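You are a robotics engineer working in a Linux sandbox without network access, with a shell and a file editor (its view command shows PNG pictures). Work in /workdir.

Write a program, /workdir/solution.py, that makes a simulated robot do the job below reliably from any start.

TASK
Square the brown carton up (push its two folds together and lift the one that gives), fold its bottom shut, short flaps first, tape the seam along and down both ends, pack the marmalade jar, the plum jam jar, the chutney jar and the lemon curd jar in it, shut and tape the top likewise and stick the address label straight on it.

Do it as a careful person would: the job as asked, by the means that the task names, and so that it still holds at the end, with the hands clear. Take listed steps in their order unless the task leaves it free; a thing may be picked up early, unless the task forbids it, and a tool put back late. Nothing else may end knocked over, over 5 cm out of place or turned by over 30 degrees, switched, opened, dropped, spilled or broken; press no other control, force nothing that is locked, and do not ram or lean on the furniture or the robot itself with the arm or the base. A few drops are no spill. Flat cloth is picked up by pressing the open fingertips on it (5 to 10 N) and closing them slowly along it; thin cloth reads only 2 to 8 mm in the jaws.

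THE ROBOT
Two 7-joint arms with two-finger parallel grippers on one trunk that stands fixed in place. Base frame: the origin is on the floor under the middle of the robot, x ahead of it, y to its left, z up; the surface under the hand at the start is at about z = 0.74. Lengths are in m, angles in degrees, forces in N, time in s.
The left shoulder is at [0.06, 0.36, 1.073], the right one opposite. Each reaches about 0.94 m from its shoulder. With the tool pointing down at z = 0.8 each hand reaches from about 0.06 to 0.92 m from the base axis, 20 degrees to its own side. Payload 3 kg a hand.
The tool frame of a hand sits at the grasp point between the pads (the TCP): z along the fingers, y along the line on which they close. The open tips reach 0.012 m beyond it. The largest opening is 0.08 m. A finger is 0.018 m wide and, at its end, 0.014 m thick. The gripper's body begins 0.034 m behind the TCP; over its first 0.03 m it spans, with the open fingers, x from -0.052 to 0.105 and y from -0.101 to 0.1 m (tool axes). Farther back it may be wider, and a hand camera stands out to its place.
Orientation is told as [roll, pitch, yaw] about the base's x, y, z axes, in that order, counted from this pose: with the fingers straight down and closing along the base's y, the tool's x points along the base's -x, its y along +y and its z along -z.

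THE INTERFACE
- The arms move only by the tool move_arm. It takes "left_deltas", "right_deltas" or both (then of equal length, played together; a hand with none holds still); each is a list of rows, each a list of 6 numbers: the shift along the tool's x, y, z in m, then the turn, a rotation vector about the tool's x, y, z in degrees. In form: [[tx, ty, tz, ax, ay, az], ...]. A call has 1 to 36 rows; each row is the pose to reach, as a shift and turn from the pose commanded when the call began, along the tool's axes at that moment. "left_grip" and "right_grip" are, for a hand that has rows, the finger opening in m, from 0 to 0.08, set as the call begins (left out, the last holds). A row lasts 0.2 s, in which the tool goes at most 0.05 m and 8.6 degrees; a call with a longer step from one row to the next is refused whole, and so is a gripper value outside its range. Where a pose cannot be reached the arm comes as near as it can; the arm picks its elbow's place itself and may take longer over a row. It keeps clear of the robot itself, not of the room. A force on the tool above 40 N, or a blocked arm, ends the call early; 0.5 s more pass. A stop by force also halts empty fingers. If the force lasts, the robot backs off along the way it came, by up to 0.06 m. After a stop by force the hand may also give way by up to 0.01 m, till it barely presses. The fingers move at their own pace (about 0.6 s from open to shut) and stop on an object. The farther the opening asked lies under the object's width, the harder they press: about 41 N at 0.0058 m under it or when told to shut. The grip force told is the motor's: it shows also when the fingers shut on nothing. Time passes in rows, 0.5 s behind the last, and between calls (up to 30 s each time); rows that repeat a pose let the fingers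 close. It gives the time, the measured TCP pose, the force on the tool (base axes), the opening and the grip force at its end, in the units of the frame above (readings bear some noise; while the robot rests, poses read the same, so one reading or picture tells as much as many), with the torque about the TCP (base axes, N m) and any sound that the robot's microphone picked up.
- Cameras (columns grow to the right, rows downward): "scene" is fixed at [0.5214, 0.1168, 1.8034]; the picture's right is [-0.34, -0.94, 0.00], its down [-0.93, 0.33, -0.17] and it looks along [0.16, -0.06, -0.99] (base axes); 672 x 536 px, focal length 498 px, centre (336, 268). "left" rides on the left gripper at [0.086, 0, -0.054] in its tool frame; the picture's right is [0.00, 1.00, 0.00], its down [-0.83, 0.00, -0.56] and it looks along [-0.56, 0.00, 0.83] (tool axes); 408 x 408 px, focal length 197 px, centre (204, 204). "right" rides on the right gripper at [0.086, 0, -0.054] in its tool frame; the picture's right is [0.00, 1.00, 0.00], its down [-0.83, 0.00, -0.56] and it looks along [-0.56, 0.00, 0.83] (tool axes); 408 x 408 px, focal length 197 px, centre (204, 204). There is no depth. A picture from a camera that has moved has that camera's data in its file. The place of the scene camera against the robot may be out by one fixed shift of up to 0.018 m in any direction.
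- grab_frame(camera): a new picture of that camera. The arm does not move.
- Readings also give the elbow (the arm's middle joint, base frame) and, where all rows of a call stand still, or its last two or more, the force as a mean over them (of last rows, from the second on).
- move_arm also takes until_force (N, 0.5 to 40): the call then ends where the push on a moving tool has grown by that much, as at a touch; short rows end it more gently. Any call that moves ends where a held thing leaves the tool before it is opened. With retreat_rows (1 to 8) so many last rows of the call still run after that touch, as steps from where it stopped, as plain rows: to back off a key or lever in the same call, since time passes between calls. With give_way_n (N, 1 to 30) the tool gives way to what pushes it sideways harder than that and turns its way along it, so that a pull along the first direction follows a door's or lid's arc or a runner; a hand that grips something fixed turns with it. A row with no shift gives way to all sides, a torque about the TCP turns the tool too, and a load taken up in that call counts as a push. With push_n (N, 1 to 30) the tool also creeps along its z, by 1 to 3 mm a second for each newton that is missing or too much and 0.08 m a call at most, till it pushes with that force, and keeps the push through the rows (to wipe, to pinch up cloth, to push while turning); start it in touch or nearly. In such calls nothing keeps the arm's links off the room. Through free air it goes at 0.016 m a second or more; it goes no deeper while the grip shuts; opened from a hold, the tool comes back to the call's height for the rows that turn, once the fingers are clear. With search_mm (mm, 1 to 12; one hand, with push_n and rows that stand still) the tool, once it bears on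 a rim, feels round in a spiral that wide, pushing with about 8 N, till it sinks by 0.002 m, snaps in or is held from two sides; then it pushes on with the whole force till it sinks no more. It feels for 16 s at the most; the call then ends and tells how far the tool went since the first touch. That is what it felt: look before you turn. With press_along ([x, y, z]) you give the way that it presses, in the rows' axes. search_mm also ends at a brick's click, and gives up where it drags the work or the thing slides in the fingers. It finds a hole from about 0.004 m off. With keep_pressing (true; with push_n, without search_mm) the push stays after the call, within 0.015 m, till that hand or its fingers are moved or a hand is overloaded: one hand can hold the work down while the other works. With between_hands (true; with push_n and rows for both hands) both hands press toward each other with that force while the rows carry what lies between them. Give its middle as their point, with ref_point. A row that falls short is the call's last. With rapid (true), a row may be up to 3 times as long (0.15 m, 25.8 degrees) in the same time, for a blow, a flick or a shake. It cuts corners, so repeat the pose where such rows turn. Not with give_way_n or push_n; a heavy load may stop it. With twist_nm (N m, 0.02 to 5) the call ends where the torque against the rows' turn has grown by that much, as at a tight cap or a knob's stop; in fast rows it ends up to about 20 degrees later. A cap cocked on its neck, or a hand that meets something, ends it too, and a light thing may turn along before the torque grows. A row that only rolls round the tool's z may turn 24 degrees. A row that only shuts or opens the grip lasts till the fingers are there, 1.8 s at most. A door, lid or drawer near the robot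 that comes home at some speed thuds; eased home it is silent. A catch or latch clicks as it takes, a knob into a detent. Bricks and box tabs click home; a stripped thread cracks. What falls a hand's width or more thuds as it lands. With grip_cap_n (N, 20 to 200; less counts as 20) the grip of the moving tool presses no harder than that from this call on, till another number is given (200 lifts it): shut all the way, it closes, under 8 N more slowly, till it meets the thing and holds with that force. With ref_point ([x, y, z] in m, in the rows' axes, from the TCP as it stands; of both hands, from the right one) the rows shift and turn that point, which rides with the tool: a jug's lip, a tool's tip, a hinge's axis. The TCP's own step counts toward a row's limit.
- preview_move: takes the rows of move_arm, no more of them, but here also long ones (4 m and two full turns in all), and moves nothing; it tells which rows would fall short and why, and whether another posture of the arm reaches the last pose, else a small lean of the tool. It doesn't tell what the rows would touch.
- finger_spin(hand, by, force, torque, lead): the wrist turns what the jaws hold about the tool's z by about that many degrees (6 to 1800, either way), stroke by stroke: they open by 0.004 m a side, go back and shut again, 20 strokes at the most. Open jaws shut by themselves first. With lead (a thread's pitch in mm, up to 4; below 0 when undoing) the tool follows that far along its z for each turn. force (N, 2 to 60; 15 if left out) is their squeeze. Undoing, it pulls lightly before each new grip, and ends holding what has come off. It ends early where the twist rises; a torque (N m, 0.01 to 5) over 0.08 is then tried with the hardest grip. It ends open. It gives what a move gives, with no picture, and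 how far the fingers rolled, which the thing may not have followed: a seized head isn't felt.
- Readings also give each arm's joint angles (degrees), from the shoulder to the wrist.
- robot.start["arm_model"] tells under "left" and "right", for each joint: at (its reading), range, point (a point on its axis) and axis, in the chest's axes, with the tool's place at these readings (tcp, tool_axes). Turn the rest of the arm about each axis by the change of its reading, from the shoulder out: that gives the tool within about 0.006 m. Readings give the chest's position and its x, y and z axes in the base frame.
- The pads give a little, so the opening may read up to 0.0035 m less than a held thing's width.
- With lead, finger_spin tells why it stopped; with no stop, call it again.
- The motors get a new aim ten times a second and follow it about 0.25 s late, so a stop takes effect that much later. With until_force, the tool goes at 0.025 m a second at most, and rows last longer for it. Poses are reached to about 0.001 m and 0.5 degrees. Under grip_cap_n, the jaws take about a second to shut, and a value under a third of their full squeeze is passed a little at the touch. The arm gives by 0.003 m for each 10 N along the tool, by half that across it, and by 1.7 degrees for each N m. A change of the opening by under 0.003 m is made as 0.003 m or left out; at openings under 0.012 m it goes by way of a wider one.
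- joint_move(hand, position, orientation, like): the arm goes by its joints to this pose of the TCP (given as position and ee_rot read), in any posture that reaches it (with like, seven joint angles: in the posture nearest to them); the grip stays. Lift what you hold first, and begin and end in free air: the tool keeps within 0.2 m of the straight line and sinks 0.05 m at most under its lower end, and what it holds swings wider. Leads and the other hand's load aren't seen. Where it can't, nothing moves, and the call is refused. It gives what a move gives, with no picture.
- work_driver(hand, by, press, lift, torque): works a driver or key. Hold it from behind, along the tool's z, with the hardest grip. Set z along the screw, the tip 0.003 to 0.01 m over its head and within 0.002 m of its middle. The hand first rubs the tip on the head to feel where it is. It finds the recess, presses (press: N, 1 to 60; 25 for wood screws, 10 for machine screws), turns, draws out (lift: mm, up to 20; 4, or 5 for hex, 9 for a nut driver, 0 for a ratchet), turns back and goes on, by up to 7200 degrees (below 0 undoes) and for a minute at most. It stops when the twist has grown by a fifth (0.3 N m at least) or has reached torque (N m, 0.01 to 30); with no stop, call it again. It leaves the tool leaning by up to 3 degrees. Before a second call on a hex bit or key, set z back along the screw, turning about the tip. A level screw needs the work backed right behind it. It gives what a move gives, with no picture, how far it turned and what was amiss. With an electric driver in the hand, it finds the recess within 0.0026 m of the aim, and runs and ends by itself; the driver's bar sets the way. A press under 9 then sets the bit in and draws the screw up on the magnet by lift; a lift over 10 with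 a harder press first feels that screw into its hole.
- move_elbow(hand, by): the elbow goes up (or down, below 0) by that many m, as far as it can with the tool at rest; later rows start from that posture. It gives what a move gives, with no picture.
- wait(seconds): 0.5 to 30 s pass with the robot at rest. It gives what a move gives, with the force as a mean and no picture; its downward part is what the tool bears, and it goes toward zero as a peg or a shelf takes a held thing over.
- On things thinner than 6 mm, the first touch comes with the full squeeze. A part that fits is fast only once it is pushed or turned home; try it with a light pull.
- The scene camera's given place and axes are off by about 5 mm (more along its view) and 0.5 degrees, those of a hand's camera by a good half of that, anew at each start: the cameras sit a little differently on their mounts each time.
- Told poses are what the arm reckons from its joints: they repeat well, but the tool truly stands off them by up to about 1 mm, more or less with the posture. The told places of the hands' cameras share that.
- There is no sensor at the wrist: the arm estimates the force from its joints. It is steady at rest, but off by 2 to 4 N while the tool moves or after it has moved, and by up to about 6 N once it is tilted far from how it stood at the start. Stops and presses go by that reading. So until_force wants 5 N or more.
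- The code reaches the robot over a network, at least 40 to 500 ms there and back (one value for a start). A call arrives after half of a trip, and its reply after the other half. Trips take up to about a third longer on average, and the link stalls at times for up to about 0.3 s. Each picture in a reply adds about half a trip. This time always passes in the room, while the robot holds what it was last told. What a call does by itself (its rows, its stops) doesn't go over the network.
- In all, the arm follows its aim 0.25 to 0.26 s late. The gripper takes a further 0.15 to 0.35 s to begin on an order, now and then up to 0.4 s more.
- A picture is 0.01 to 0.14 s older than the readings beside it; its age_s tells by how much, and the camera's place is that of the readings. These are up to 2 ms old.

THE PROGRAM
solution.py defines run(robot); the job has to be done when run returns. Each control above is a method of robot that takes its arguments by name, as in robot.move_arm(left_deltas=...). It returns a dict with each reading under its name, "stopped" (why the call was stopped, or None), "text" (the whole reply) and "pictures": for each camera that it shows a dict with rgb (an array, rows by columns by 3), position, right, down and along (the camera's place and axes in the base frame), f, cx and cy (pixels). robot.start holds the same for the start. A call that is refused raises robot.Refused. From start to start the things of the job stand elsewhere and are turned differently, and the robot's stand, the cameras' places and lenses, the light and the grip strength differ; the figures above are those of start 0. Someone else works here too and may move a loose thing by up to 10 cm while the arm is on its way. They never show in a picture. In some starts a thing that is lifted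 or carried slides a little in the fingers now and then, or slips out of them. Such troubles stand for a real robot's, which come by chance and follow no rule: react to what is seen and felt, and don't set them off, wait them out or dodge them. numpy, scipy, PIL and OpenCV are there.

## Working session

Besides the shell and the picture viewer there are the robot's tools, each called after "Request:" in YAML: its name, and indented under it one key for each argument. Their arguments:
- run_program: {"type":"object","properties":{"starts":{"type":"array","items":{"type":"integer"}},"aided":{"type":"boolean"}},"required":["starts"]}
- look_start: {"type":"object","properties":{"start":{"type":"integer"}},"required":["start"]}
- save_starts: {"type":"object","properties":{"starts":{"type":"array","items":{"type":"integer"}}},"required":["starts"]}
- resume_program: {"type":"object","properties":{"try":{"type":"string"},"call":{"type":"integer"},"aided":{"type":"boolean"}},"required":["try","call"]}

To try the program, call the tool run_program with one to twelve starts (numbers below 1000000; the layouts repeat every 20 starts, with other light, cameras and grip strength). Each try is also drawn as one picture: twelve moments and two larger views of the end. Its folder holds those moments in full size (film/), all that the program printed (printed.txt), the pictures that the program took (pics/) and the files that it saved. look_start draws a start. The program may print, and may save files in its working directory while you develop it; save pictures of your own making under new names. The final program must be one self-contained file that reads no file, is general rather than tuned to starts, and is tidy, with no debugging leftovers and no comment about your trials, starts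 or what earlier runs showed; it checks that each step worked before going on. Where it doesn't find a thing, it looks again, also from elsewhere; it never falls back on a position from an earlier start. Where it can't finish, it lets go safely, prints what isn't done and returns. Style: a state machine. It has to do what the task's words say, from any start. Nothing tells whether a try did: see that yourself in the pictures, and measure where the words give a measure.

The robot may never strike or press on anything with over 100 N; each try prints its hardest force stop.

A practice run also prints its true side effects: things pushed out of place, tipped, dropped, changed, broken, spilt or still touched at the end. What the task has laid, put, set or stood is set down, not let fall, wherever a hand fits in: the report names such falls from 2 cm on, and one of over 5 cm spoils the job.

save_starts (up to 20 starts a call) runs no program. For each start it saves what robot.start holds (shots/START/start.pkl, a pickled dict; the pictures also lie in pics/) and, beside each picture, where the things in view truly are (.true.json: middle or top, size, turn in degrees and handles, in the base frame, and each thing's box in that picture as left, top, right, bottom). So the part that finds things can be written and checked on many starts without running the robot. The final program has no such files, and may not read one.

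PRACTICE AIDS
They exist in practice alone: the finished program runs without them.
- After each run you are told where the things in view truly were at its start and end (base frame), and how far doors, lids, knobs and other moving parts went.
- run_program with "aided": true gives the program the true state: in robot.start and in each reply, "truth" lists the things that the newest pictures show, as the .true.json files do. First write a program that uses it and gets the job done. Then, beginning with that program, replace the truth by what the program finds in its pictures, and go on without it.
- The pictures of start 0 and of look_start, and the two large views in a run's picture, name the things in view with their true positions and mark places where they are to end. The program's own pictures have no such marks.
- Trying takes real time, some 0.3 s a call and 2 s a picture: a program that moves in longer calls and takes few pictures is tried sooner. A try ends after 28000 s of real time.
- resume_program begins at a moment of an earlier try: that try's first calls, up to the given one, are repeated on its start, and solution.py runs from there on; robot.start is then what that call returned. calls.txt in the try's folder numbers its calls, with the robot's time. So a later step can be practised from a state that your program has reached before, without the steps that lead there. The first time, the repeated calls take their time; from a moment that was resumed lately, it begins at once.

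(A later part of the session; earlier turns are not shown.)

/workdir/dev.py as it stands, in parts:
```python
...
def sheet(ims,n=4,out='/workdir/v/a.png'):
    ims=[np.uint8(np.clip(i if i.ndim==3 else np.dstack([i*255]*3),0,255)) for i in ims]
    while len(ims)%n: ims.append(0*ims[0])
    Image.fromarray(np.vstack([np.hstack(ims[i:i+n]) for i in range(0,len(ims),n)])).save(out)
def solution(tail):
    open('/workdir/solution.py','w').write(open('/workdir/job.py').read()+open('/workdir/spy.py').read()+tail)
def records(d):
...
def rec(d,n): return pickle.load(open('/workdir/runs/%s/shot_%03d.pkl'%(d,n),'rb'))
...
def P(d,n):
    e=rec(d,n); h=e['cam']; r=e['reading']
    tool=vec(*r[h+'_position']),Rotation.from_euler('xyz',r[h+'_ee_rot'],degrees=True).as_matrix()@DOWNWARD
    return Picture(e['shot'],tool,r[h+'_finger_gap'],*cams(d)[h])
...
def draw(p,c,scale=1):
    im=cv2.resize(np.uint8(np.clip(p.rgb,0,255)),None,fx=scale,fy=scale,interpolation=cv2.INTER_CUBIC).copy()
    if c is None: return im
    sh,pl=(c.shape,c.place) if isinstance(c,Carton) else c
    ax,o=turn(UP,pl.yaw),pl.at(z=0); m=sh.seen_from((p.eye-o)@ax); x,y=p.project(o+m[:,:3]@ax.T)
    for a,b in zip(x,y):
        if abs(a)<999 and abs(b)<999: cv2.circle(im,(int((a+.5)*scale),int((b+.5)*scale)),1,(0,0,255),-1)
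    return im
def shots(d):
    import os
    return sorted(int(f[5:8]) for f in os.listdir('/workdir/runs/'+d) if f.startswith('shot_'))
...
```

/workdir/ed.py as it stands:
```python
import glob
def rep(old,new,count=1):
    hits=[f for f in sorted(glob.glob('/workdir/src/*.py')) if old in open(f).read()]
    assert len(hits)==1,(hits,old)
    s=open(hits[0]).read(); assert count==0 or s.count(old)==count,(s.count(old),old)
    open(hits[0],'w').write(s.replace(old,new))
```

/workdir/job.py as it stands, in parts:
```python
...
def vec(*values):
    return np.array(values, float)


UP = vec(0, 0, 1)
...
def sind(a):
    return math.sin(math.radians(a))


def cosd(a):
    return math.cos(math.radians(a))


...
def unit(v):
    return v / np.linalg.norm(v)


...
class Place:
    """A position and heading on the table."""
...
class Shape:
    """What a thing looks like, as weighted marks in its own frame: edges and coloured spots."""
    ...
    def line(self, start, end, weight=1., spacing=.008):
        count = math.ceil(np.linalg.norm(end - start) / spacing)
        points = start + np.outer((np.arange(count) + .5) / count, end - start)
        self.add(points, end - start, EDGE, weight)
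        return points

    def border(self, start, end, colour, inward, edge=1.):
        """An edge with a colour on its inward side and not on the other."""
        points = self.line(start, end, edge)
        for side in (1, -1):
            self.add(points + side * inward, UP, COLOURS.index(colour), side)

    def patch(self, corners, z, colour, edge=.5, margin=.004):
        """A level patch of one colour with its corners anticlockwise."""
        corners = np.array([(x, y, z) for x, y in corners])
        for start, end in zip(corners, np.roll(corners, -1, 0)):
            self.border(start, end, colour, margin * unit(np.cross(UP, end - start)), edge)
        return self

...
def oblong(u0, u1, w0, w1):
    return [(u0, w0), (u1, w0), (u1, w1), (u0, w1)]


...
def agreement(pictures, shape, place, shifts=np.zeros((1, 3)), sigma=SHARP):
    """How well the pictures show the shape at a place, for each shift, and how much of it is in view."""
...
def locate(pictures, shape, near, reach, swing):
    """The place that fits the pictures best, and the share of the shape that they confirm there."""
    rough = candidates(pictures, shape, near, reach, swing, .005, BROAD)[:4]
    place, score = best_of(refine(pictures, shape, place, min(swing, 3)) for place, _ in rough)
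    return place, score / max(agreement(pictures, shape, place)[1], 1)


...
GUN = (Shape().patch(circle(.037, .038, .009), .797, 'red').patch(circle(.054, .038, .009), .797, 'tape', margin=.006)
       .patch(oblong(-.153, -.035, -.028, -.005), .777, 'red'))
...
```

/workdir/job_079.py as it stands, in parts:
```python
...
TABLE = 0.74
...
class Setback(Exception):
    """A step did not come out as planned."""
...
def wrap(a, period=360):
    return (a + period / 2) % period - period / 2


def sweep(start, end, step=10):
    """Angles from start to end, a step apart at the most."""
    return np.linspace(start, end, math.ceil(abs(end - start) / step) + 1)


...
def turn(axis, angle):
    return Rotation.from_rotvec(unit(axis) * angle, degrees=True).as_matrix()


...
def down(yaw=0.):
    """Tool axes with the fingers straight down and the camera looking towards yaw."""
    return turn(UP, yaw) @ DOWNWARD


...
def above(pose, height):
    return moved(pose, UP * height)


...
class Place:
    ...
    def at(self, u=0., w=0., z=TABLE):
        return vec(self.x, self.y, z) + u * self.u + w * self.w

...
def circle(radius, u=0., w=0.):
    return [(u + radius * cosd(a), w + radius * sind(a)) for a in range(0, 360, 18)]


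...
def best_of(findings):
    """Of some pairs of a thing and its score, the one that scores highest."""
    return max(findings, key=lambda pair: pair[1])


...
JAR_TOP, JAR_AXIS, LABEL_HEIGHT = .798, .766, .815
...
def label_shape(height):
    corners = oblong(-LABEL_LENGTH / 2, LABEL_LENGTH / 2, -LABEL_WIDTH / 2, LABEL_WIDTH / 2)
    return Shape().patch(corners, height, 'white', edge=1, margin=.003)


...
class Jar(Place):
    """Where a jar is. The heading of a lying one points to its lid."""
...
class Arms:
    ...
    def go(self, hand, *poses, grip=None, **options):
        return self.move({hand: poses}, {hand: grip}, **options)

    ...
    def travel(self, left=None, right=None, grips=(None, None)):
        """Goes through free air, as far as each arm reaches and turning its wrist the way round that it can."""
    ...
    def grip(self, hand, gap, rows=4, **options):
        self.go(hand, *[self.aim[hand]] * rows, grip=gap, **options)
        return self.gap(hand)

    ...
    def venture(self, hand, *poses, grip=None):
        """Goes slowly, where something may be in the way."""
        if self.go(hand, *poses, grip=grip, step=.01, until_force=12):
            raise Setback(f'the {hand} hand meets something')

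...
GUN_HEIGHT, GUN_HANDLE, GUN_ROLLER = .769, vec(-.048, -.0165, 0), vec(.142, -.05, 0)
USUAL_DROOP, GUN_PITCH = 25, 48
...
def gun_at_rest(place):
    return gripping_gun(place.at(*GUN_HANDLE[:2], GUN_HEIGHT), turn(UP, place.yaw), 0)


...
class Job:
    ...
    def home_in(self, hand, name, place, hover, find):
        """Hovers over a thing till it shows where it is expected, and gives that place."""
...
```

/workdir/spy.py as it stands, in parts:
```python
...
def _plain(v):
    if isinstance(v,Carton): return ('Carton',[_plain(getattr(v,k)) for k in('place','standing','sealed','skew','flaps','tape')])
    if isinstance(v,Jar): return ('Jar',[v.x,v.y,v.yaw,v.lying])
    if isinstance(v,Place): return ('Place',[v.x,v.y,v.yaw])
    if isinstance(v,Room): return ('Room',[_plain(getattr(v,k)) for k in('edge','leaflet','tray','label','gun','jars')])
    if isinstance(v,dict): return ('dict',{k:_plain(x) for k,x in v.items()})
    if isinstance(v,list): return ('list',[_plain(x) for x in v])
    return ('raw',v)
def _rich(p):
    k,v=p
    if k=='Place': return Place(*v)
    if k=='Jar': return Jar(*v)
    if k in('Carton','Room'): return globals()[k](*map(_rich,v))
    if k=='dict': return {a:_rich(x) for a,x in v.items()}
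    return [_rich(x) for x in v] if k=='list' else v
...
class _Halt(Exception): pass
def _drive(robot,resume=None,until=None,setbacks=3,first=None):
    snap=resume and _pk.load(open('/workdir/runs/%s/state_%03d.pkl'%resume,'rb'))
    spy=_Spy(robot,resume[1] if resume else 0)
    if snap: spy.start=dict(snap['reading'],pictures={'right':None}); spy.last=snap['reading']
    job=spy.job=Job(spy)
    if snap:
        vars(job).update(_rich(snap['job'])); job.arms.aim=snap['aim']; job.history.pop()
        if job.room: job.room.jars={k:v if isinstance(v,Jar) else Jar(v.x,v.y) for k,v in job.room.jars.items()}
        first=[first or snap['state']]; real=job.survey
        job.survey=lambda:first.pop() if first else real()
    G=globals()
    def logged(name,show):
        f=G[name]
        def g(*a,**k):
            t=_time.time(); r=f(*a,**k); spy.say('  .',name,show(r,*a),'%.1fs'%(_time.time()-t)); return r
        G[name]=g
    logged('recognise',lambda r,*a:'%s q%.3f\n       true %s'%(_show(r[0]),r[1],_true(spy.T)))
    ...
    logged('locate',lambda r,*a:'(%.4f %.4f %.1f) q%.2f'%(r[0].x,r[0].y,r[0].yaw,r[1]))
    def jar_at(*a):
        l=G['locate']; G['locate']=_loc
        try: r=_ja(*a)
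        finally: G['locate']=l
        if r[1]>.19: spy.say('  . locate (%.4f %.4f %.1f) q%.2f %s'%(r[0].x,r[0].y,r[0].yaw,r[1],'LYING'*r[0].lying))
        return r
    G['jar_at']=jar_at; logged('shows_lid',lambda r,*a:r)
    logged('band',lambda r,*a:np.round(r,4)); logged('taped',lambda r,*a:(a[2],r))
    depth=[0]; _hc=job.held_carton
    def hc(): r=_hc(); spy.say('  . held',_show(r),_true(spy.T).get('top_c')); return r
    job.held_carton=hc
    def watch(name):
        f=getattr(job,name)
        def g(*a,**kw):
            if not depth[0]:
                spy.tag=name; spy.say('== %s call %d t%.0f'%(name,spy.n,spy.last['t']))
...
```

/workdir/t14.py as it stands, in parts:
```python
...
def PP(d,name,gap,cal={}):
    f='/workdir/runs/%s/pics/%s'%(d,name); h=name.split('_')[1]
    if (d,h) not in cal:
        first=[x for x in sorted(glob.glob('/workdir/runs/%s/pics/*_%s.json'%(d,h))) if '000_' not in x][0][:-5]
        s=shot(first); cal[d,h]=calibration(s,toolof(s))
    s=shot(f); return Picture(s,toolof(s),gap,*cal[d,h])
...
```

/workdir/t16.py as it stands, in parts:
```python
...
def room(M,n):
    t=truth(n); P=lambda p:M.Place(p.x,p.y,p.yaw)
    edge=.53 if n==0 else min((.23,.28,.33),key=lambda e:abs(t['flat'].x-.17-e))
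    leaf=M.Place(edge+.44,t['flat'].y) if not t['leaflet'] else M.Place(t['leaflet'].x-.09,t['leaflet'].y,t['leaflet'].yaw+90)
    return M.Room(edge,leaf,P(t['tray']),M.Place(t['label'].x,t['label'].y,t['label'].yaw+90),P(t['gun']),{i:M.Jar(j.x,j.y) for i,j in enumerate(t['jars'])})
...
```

View /workdir/v/a.png

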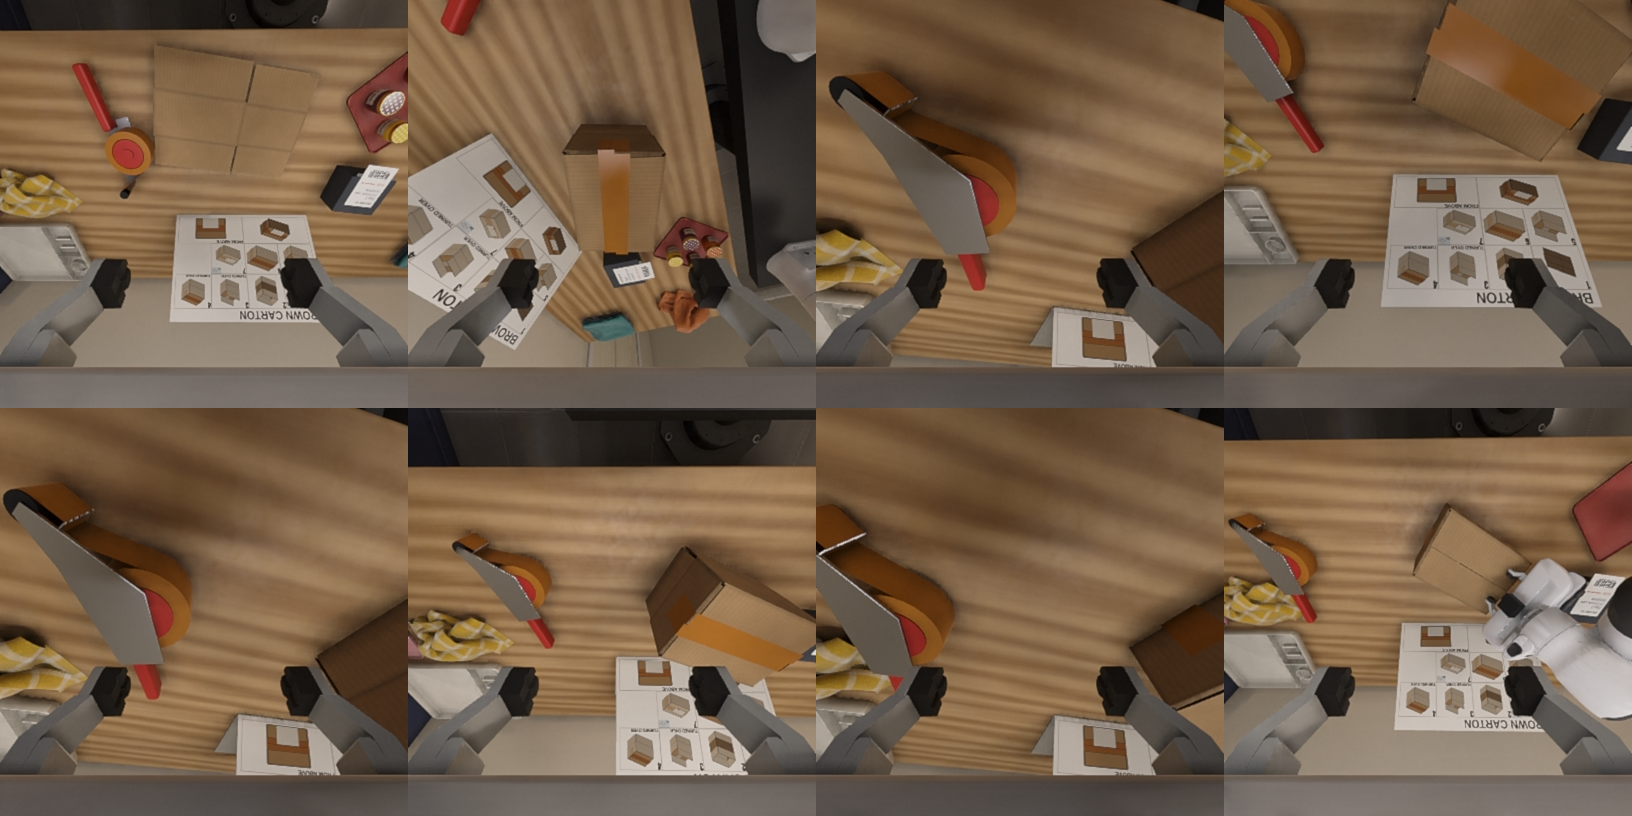

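```bash
cd /workdir; cat > t19.py <<'E'
from dev import *
from t14 import PP
import time
PLATE=[(-.041,.031),(-.041,-.023),(.065,-.025),(.149,.048),(.142,.058),(.1,.047)]
def mk(colour,edge):
    return Shape().patch(PLATE,.795,colour,edge=edge).patch(oblong(-.153,-.045,.005,.028),.777,'red')
pics=[PP('079_start318',n,.08) for n in ('154_right','157_right','171_right','174_right','343_right','345_right')]
d='065_start15'; ns=[n for n in shots(d) if 112<n<150 and rec(d,n)['cam']=='right']; print(ns)
pics+=[P(d,n) for n in ns[:4]]+[PP('079_start318',n,.08) for n in ('004_right','084_right')]
S=mk('jam',1); ims=[]
for p in pics:
    near=Place(.43,-.55,10)
    t=time.time(); a=locate([p],S,near,.3,180); b=locate([p],GUN,near,.3,180)
    print('flipped (%.3f %.3f %.0f) q%.2f v%.0f'%(a[0].x,a[0].y,a[0].yaw,a[1],agreement([p],S,a[0])[1]),'| upright (%.3f %.3f %.0f) q%.2f v%.0f'%(b[0].x,b[0].y,b[0].yaw,b[1],agreement([p],GUN,b[0])[1]),'%.0fs'%(time.time()-t))
    ims.append(draw(p,(S,a[0])))
sheet(ims,4)
E
python3 t19.py
```

```text
[124, 131, 133, 145]
flipped (0.473 -0.595 -161) q0.29 v166 | upright (0.465 -0.590 180) q0.20 v204 15s
flipped (0.468 -0.604 -160) q0.36 v120 | upright (0.474 -0.575 172) q0.20 v201 13s
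flipped (0.481 -0.607 -162) q0.30 v159 | upright (0.474 -0.602 178) q0.20 v204 15s
flipped (0.196 -0.562 -96) q0.25 v145 | upright (0.458 -0.592 174) q0.18 v204 13s
flipped (0.641 -0.415 15) q0.15 v162 | upright (0.473 -0.689 120) q0.16 v188 15s
flipped (0.201 -0.525 -97) q0.26 v122 | upright (0.501 -0.649 160) q0.16 v204 13s
flipped (0.265 -0.436 57) q0.37 v93 | upright (0.303 -0.372 -98) q0.16 v201 15s
flipped (0.631 -0.429 17) q0.17 v168 | upright (0.307 -0.475 95) q0.16 v140 15s
flipped (0.267 -0.437 55) q0.57 v170 | upright (0.156 -0.599 -125) q0.37 v89 13s
flipped (0.266 -0.437 57) q0.40 v88 | upright (0.302 -0.369 -98) q0.16 v193 13s
flipped (0.200 -0.527 -96) q0.26 v117 | upright (0.431 -0.521 14) q0.50 v204 14s
flipped (0.463 -0.489 -42) q0.16 v173 | upright (0.428 -0.523 13) q0.58 v204 16s
```

View /workdir/v/a.png

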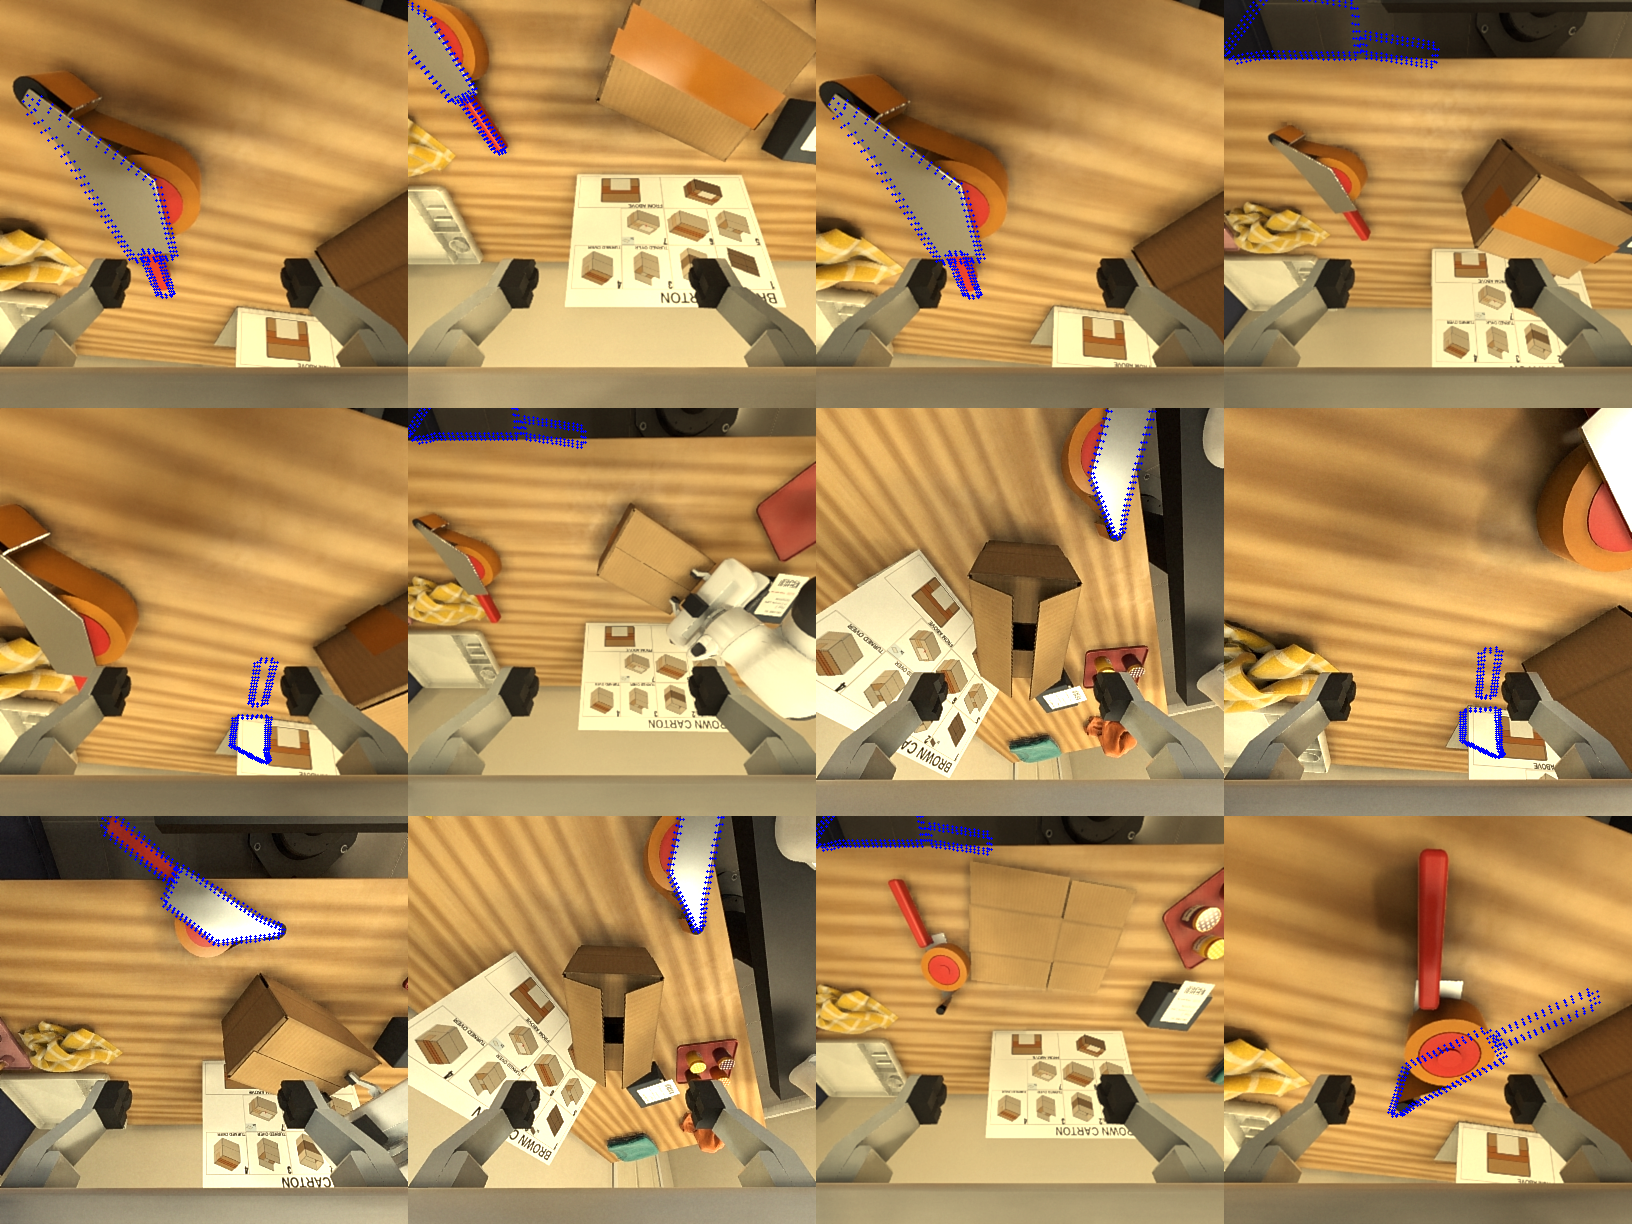

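```bash
cd /workdir; cat > t19.py <<'E'
from dev import *
from t14 import PP
import time
PLATE=[(-.041,.031),(-.041,-.023),(.065,-.025),(.149,.048),(.142,.058),(.1,.047)]
def arc(r): return [(.038+r*cosd(a),-.009+r*sind(a)) for a in range(0,360,18) if -.009+r*sind(a)<-.026]
def mk():
    s=Shape().patch(oblong(-.153,-.045,.005,.028),.777,'red')
    for a,b in pairwise(PLATE+PLATE[:1]): s.line(vec(*a,.795),vec(*b,.795))
    s.patch(arc(.037),.792,'red')
    for a,b in pairwise(arc(.054)): s.border(vec(*a,.792),vec(*b,.792),'tape',.006*unit(np.cross(UP,vec(*b,0)-vec(*a,0))),.5)
    return s
pics=[PP('079_start318',n,.08) for n in ('154_right','157_right','171_right','174_right','343_right','345_right')]
d='065_start15'; ns=[n for n in shots(d) if 112<n<150 and rec(d,n)['cam']=='right']; print(ns)
pics+=[P(d,n) for n in ns[:4]]+[PP('079_start318',n,.08) for n in ('004_right','084_right')]
S=mk(); ims=[]
for p in pics:
    near=Place(.43,-.55,10)
    t=time.time(); a=locate([p],S,near,.3,180)
    print('flipped (%.3f %.3f %.0f) q%.2f v%.0f'%(a[0].x,a[0].y,a[0].yaw,a[1],agreement([p],S,a[0])[1]),'%.0fs'%(time.time()-t))
    ims.append(draw(p,(S,a[0])))
sheet(ims,4)
E
python3 t19.py
```

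```text
[124, 131, 133, 145]
flipped (0.472 -0.595 -161) q0.36 v165 6s
flipped (0.469 -0.604 -160) q0.34 v141 5s
flipped (0.481 -0.607 -162) q0.35 v161 6s
flipped (0.483 -0.614 -161) q0.23 v169 7s
flipped (0.522 -0.683 -174) q0.36 v83 7s
flipped (0.521 -0.681 -174) q0.25 v169 5s
flipped (0.260 -0.439 56) q0.29 v101 6s
flipped (0.664 -0.409 18) q0.07 v140 7s
flipped (0.267 -0.437 55) q0.36 v166 5s
flipped (0.265 -0.439 56) q0.33 v97 5s
flipped (0.448 -0.470 -45) q0.19 v169 6s
flipped (0.428 -0.515 31) q0.22 v157 6s
```

View /workdir/v/a.png

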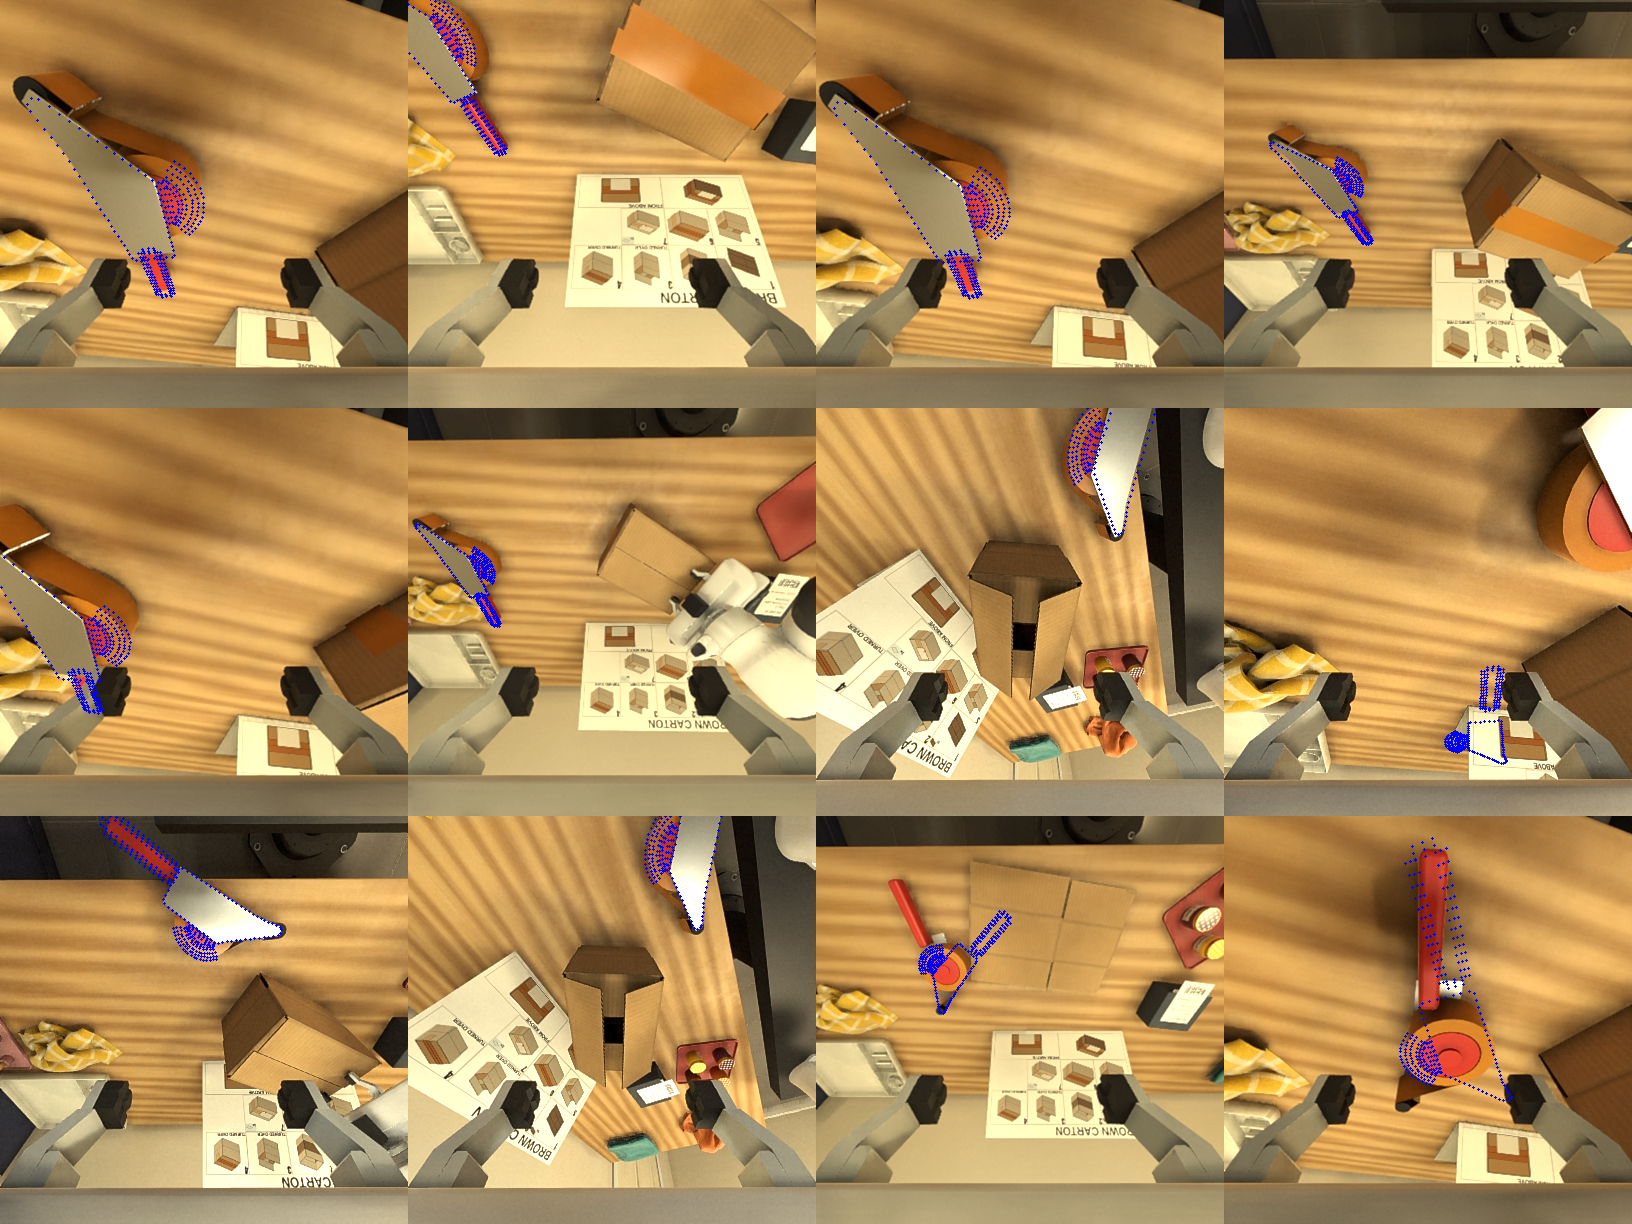

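```bash
cd /workdir; python3 - <<'E'
from ed import rep
rep('''LABEL = label_shape(LABEL_HEIGHT)

''','''LABEL = label_shape(LABEL_HEIGHT)


def flipped_gun_shape():
    """The gun with its side plate on top, which hides most of the roll."""
    shape = Shape().patch(oblong(-.153, -.045, .005, .028), .777, 'red')
    plate = [(-.041, .031), (-.041, -.023), (.065, -.025), (.149, .048), (.142, .058), (.1, .047)]
    for start, end in pairwise(plate + plate[:1]):
        shape.line(vec(*start, .795), vec(*end, .795))
    hub, roll = ([(u, w) for u, w in circle(radius, .038, -.009) if w < -.026] for radius in (.037, .054))
    for start, end in pairwise(vec(u, w, .792) for u, w in roll):
        shape.border(start, end, 'tape', .006 * unit(np.cross(UP, end - start)), .5)
    return shape.patch(hub, .792, 'red')


FLIPPED_GUN = flipped_gun_shape()

''')
rep('''@dataclass(frozen=True)
class Carton:''','''@dataclass(frozen=True)
class Gun(Place):
    """Where the tape gun is. Its heading points to its nose."""
    flipped: bool = False

    @property
    def askew(self):
        """Whether it cannot be taken up for work as it lies."""
        return self.flipped or abs(self.yaw) > 110


@dataclass(frozen=True)
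class Carton:''')
rep('''def spots(picture, shape, near, reach, count, taboo):''','''def find_gun(picture, near):
    """The gun close to a place or else farther off, with either side up, if it shows."""
    def sought(shape, reach, swing):
        place = locate([picture], shape, near, reach, swing)[0]
        share = agreement([picture], shape, place)[0][0] / np.maximum(shape.marks[:, 7], 0).sum()
        return Gun(place.x, place.y, wrap(place.yaw), shape is FLIPPED_GUN), share
    for reach, swing, least in ((.03, 12, .3), (.3, 180, .2)):
        gun, quality = best_of(sought(shape, reach, swing) for shape in (GUN, FLIPPED_GUN))
        if quality > least:
            return gun
    return None


def spots(picture, shape, near, reach, count, taboo):''')
rep('''def taping(carton, u, z, pitch, droop):''','''def over_gun(gun):
    """The right hand looking at the gun."""
    return (gun.at(z=1.), down(wrap(gun.yaw, 180))) if gun.askew else above(gun_at_rest(gun), .14)


def at_gun_tail(gun, yaw, angle=0.):
    """The right hand on the end of the handle, which is raised by an angle while the nose trails on the table."""
    u, z = .32 * (1 - cosd(angle)) - .128, .285 * sind(angle) + (GUN_HEIGHT - TABLE) * cosd(angle)
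    return (gun.at(u, GUN_HANDLE[1] * (-1 if gun.flipped else 1), TABLE + z),
            turn(gun.w, -min(angle / 2, SWING_OVER)) @ down(yaw))


def taping(carton, u, z, pitch, droop):''')
rep("USUAL_DROOP, GUN_PITCH = 25, 48","USUAL_DROOP, GUN_PITCH, SWING_OVER = 25, 48, 25")
rep('''    def take_gun(self):
        """Lifts the gun in a light grip, so that it droops till its handle rests against the hand."""
        arms = self.arms

        def find(picture, near):
            found = (locate([picture], GUN, near, reach, swing) for reach, swing in ((.03, 12), (.3, 180)))
            return next((place for place, quality in found if quality > .25), None)
        place = self.home_in('right', 'tape gun', self.room.gun, lambda gun: above(gun_at_rest(gun), .14), find)
        self.room.gun, self.gun_home = place, self.gun_home or place
        arms.venture('right', gun_at_rest(place), grip=.06)
        if not .017 < arms.grip('right', 0, rows=6, grip_cap_n=20) < .028:
            raise Setback('the handle is not between the fingers')
        self.droop = USUAL_DROOP
        self.loads['right'] = gun_at_rest(self.gun_home)
        arms.go('right', *[above(gun_at_rest(place), .11)] * 3, step=.02)
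        arms.go('right', above(gun_at_rest(place), .3), grip=0, grip_cap_n=200)
        return 'lay_tape'
''','''    def sight_gun(self):
        gun = self.room.gun = self.home_in('right', 'tape gun', self.room.gun, over_gun, find_gun)
        self.gun_home = self.gun_home or gun
        return gun

    def grip_handle(self, pose):
        """Takes the gun's handle in a light grip, in which it can swing."""
        self.arms.venture('right', pose, grip=.06)
        if not .017 < self.arms.grip('right', 0, rows=6, grip_cap_n=20) < .028:
            raise Setback('the handle is not between the fingers')

    def right_gun(self, gun):
        """Lets a gun that lies askew hang from the end of its handle, and lays it down the right way up."""
        arms, yaw = self.arms, wrap(gun.yaw, 180)
        arms.travel(right=above(at_gun_tail(gun, yaw), .12))
        self.grip_handle(at_gun_tail(gun, yaw))
        arms.go('right', above(at_gun_tail(gun, yaw), .4), step=.02)
        goal = self.room.gun = Gun(self.gun_home.x, self.gun_home.y - .03, 50)
        yaw = goal.yaw - 180 * ((abs(gun.yaw - yaw) > 90) != gun.flipped)
        point, axes = above(at_gun_tail(goal, yaw, 80), .16)
        arms.travel(right=(point, turn(goal.w, 2 * SWING_OVER) @ axes))
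        arms.go('right', (arms.aim['right'][0], axes), above(at_gun_tail(goal, yaw, 80), .02))
        arms.go('right', *(at_gun_tail(goal, yaw, angle) for angle in sweep(75, 0, 3)))
        arms.grip('right', .06)
        arms.go('right', above(arms.aim['right'], .2))

    def take_gun(self):
        """Lifts the gun so that it droops till its handle rests against the hand, and then grips it hard."""
        arms, gun = self.arms, self.sight_gun()
        if gun.askew:
            self.right_gun(gun)
            gun = self.sight_gun()
        if gun.askew:
            raise Setback('the gun still lies askew')
        arms.travel(right=over_gun(gun))
        self.grip_handle(gun_at_rest(gun))
        self.droop = USUAL_DROOP
        self.loads['right'] = gun_at_rest(self.gun_home)
        arms.go('right', *[above(gun_at_rest(gun), .11)] * 3, step=.02)
        arms.go('right', above(gun_at_rest(gun), .3), grip=0, grip_cap_n=200)
        return 'lay_tape'
''')
rep("tray[0], label[0], gun[0], {})","tray[0], label[0],\n                         Gun(gun[0].x, gun[0].y, gun[0].yaw), {})")
rep("    gun: Place\n","    gun: Gun\n")
E
python3 - <<'E'
s=open('/workdir/spy.py').read()
s=s.replace("    if isinstance(v,Place): return ('Place'","    if isinstance(v,Gun): return ('Gun',[v.x,v.y,v.yaw,v.flipped])\n    if isinstance(v,Place): return ('Place'")
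s=s.replace("    if k=='Jar': return Jar(*v)","    if k=='Jar': return Jar(*v)\n    if k=='Gun': return Gun(*v)")
s=s.replace("        first=[first or","        if job.room and not isinstance(job.room.gun,Gun): job.room.gun=Gun(job.room.gun.x,job.room.gun.y,job.room.gun.yaw)\n        if job.gun_home and not isinstance(job.gun_home,Gun): job.gun_home=Gun(job.gun_home.x,job.gun_home.y,job.gun_home.yaw)\n        first=[first or")
s=s.replace("    logged('band'","    logged('find_gun',lambda r,*a:r)\n    logged('band'")
open('/workdir/spy.py','w').write(s)
E
cat x0.py
```

```text
"""experiment from a fresh start, after the survey: x0.py < body"""
import sys
from dev import *
body=''.join('        '+l for l in sys.stdin)
solution('''
def run(robot):
    def experiment(job):
        arms=job.arms; spy=job.robot; say=spy.say
%s
        raise _Halt('experiment')
    Job.experiment=experiment
    real=Job.survey
    def survey(job): real(job); return 'experiment'
    Job.survey=survey
    _drive(robot)
'''%body)
```

```bash
cd /workdir && ls -la && cmp solution.py job_079.py && echo same && python3 -c "import dev; print('ok')" && wc -l job.py job_079.py && diff job_079.py job.py
```

```text
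total 700
drwxr-xr-x   9 agent agent  4096 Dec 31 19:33 .
drwxr-xr-x  22 root  root   4096 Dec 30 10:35 ..
drwxr-xr-x   2 agent agent  4096 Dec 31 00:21 __pycache__
-rw-r--r--   1 agent agent  1662 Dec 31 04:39 an.py
-rw-r--r--   1 agent agent  1990 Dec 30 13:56 cam.py
-rw-r--r--   1 agent agent  1719 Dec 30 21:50 col.py
-rw-r--r--   1 agent agent  3294 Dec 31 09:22 dev.py
-rw-r--r--   1 agent agent   293 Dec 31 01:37 ed.py
-rw-r--r--   1 agent agent   882 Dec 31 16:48 exp1.py
-rw-r--r--   1 agent agent  2722 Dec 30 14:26 exp_pinch.py
-rw-r--r--   1 agent agent 81311 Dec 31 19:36 job.py
-rw-r--r--   1 agent agent 72039 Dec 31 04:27 job_064.py
-rw-r--r--   1 agent agent 79718 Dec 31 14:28 job_075.py
-rw-r--r--   1 agent agent 80273 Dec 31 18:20 job_078.py
-rw-r--r--   1 agent agent 81311 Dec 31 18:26 job_079.py
-rw-r--r--   1 agent agent  2123 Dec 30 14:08 kin.py
-rw-r--r--   1 agent agent  1862 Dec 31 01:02 layouts.py
-rw-r--r--   1 agent agent  6397 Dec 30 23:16 lib.py
-rw-r--r--   1 agent agent   302 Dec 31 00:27 m.py
-rw-r--r--   1 agent agent  1564 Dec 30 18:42 maps.py
-rw-r--r--   1 agent agent   114 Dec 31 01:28 mk.py
-rw-r--r--   1 agent agent   578 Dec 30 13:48 mont.py
drwxr-xr-x   2 agent agent  4096 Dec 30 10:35 pics
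drwxr-xr-x 171 agent agent  4096 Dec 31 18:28 runs
-rw-r--r--   1 agent agent   173 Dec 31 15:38 sh.py
drwxr-xr-x  22 agent agent  4096 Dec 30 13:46 shots
-rw-r--r--   1 agent agent 81311 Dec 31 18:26 solution.py
-rw-r--r--   1 agent agent  6837 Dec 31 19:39 spy.py
drwxr-xr-x   2 agent agent  4096 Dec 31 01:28 src
drwxr-xr-x   3 agent agent  4096 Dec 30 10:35 start0
-rw-r--r--   1 agent agent 16259 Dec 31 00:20 steps.py
-rw-r--r--   1 agent agent   769 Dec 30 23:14 t1.py
-rw-r--r--   1 agent agent  1294 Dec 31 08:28 t10.py
-rw-r--r--   1 agent agent  2443 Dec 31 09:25 t11.py
-rw-r--r--   1 agent agent   784 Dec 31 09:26 t12.py
-rw-r--r--   1 agent agent  2095 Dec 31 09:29 t13.py
-rw-r--r--   1 agent agent  1499 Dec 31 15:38 t14.py
-rw-r--r--   1 agent agent  1165 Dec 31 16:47 t15.py
-rw-r--r--   1 agent agent  1275 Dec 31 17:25 t16.py
-rw-r--r--   1 agent agent   970 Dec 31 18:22 t17.py
-rw-r--r--   1 agent agent  1233 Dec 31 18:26 t18.py
-rw-r--r--   1 agent agent  1139 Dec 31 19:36 t19.py
-rw-r--r--   1 agent agent   992 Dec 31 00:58 t2.py
-rw-r--r--   1 agent agent   512 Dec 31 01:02 t3.py
-rw-r--r--   1 agent agent   387 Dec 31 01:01 t4.py
-rw-r--r--   1 agent agent   775 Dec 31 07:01 t5.py
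-rw-r--r--   1 agent agent  1415 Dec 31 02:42 t6.py
-rw-r--r--   1 agent agent  1248 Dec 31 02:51 t7.py
-rw-r--r--   1 agent agent   580 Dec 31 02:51 t8.py
-rw-r--r--   1 agent agent  1025 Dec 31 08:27 t9.py
-rwxr-xr-x   1 agent agent   279 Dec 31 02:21 tr.sh
drwxr-xr-x   2 agent agent  4096 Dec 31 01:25 v
-rw-r--r--   1 agent agent   511 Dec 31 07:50 x.py
-rw-r--r--   1 agent agent   436 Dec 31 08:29 x0.py
same
ok
  1778 job.py
  1702 job_079.py
  3480 total
429a430,444
> def flipped_gun_shape():
>     """The gun with its side plate on top, which hides most of the roll."""
>     shape = Shape().patch(oblong(-.153, -.045, .005, .028), .777, 'red')
>     plate = [(-.041, .031), (-.041, -.023), (.065, -.025), (.149, .048), (.142, .058), (.1, .047)]
>     for start, end in pairwise(plate + plate[:1]):
>         shape.line(vec(*start, .795), vec(*end, .795))
>     hub, roll = ([(u, w) for u, w in circle(radius, .038, -.009) if w < -.026] for radius in (.037, .054))
>     for start, end in pairwise(vec(u, w, .792) for u, w in roll):
>         shape.border(start, end, 'tape', .006 * unit(np.cross(UP, end - start)), .5)
>     return shape.patch(hub, .792, 'red')
> 
> 
> FLIPPED_GUN = flipped_gun_shape()
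> 
> 
468a484,494
> class Gun(Place):
>     """Where the tape gun is. Its heading points to its nose."""
>     flipped: bool = False
> 
>     @property
>     def askew(self):
>         """Whether it cannot be taken up for work as it lies."""
>         return self.flipped or abs(self.yaw) > 110
> 
> 
> @dataclass(frozen=True)
583a610,622
> def find_gun(picture, near):
>     """The gun close to a place or else farther off, with either side up, if it shows."""
>     def sought(shape, reach, swing):
>         place = locate([picture], shape, near, reach, swing)[0]
>         share = agreement([picture], shape, place)[0][0] / np.maximum(shape.marks[:, 7], 0).sum()
>         return Gun(place.x, place.y, wrap(place.yaw), shape is FLIPPED_GUN), share
>     for reach, swing, least in ((.03, 12, .3), (.3, 180, .2)):
>         gun, quality = best_of(sought(shape, reach, swing) for shape in (GUN, FLIPPED_GUN))
>         if quality > least:
>             return gun
>     return None
> 
> 
785c824
< USUAL_DROOP, GUN_PITCH = 25, 48
---
> USUAL_DROOP, GUN_PITCH, SWING_OVER = 25, 48, 25
916a956,967
> def over_gun(gun):
>     """The right hand looking at the gun."""
>     return (gun.at(z=1.), down(wrap(gun.yaw, 180))) if gun.askew else above(gun_at_rest(gun), .14)
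> 
> 
> def at_gun_tail(gun, yaw, angle=0.):
>     """The right hand on the end of the handle, which is raised by an angle while the nose trails on the table."""
>     u, z = .32 * (1 - cosd(angle)) - .128, .285 * sind(angle) + (GUN_HEIGHT - TABLE) * cosd(angle)
>     return (gun.at(u, GUN_HANDLE[1] * (-1 if gun.flipped else 1), TABLE + z),
>             turn(gun.w, -min(angle / 2, SWING_OVER)) @ down(yaw))
> 
> 
1040c1091
<     gun: Place
---
>     gun: Gun
1199c1250,1251
<         self.room = Room(edge, leaflet if quality > .2 else Place(edge + .44, flat[0].y), tray[0], label[0], gun[0], {})
---
>         self.room = Room(edge, leaflet if quality > .2 else Place(edge + .44, flat[0].y), tray[0], label[0],
>                          Gun(gun[0].x, gun[0].y, gun[0].yaw), {})
1459,1469c1511,1519
<     def take_gun(self):
<         """Lifts the gun in a light grip, so that it droops till its handle rests against the hand."""
<         arms = self.arms
< 
<         def find(picture, near):
<             found = (locate([picture], GUN, near, reach, swing) for reach, swing in ((.03, 12), (.3, 180)))
<             return next((place for place, quality in found if quality > .25), None)
<         place = self.home_in('right', 'tape gun', self.room.gun, lambda gun: above(gun_at_rest(gun), .14), find)
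<         self.room.gun, self.gun_home = place, self.gun_home or place
<         arms.venture('right', gun_at_rest(place), grip=.06)
<         if not .017 < arms.grip('right', 0, rows=6, grip_cap_n=20) < .028:
---
>     def sight_gun(self):
>         gun = self.room.gun = self.home_in('right', 'tape gun', self.room.gun, over_gun, find_gun)
>         self.gun_home = self.gun_home or gun
>         return gun
> 
>     def grip_handle(self, pose):
>         """Takes the gun's handle in a light grip, in which it can swing."""
>         self.arms.venture('right', pose, grip=.06)
>         if not .017 < self.arms.grip('right', 0, rows=6, grip_cap_n=20) < .028:
1470a1521,1546
> 
>     def right_gun(self, gun):
>         """Lets a gun that lies askew hang from the end of its handle, and lays it down the right way up."""
>         arms, yaw = self.arms, wrap(gun.yaw, 180)
>         arms.travel(right=above(at_gun_tail(gun, yaw), .12))
>         self.grip_handle(at_gun_tail(gun, yaw))
>         arms.go('right', above(at_gun_tail(gun, yaw), .4), step=.02)
>         goal = self.room.gun = Gun(self.gun_home.x, self.gun_home.y - .03, 50)
>         yaw = goal.yaw - 180 * ((abs(gun.yaw - yaw) > 90) != gun.flipped)
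>         point, axes = above(at_gun_tail(goal, yaw, 80), .16)
>         arms.travel(right=(point, turn(goal.w, 2 * SWING_OVER) @ axes))
>         arms.go('right', (arms.aim['right'][0], axes), above(at_gun_tail(goal, yaw, 80), .02))
>         arms.go('right', *(at_gun_tail(goal, yaw, angle) for angle in sweep(75, 0, 3)))
>         arms.grip('right', .06)
>         arms.go('right', above(arms.aim['right'], .2))
> 
>     def take_gun(self):
>         """Lifts the gun so that it droops till its handle rests against the hand, and then grips it hard."""
>         arms, gun = self.arms, self.sight_gun()
>         if gun.askew:
>             self.right_gun(gun)
>             gun = self.sight_gun()
>         if gun.askew:
>             raise Setback('the gun still lies askew')
>         arms.travel(right=over_gun(gun))
>         self.grip_handle(gun_at_rest(gun))
1473,1474c1549,1550
<         arms.go('right', *[above(gun_at_rest(place), .11)] * 3, step=.02)
<         arms.go('right', above(gun_at_rest(place), .3), grip=0, grip_cap_n=200)
---
>         arms.go('right', *[above(gun_at_rest(gun), .11)] * 3, step=.02)
>         arms.go('right', above(gun_at_rest(gun), .3), grip=0, grip_cap_n=200)
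```

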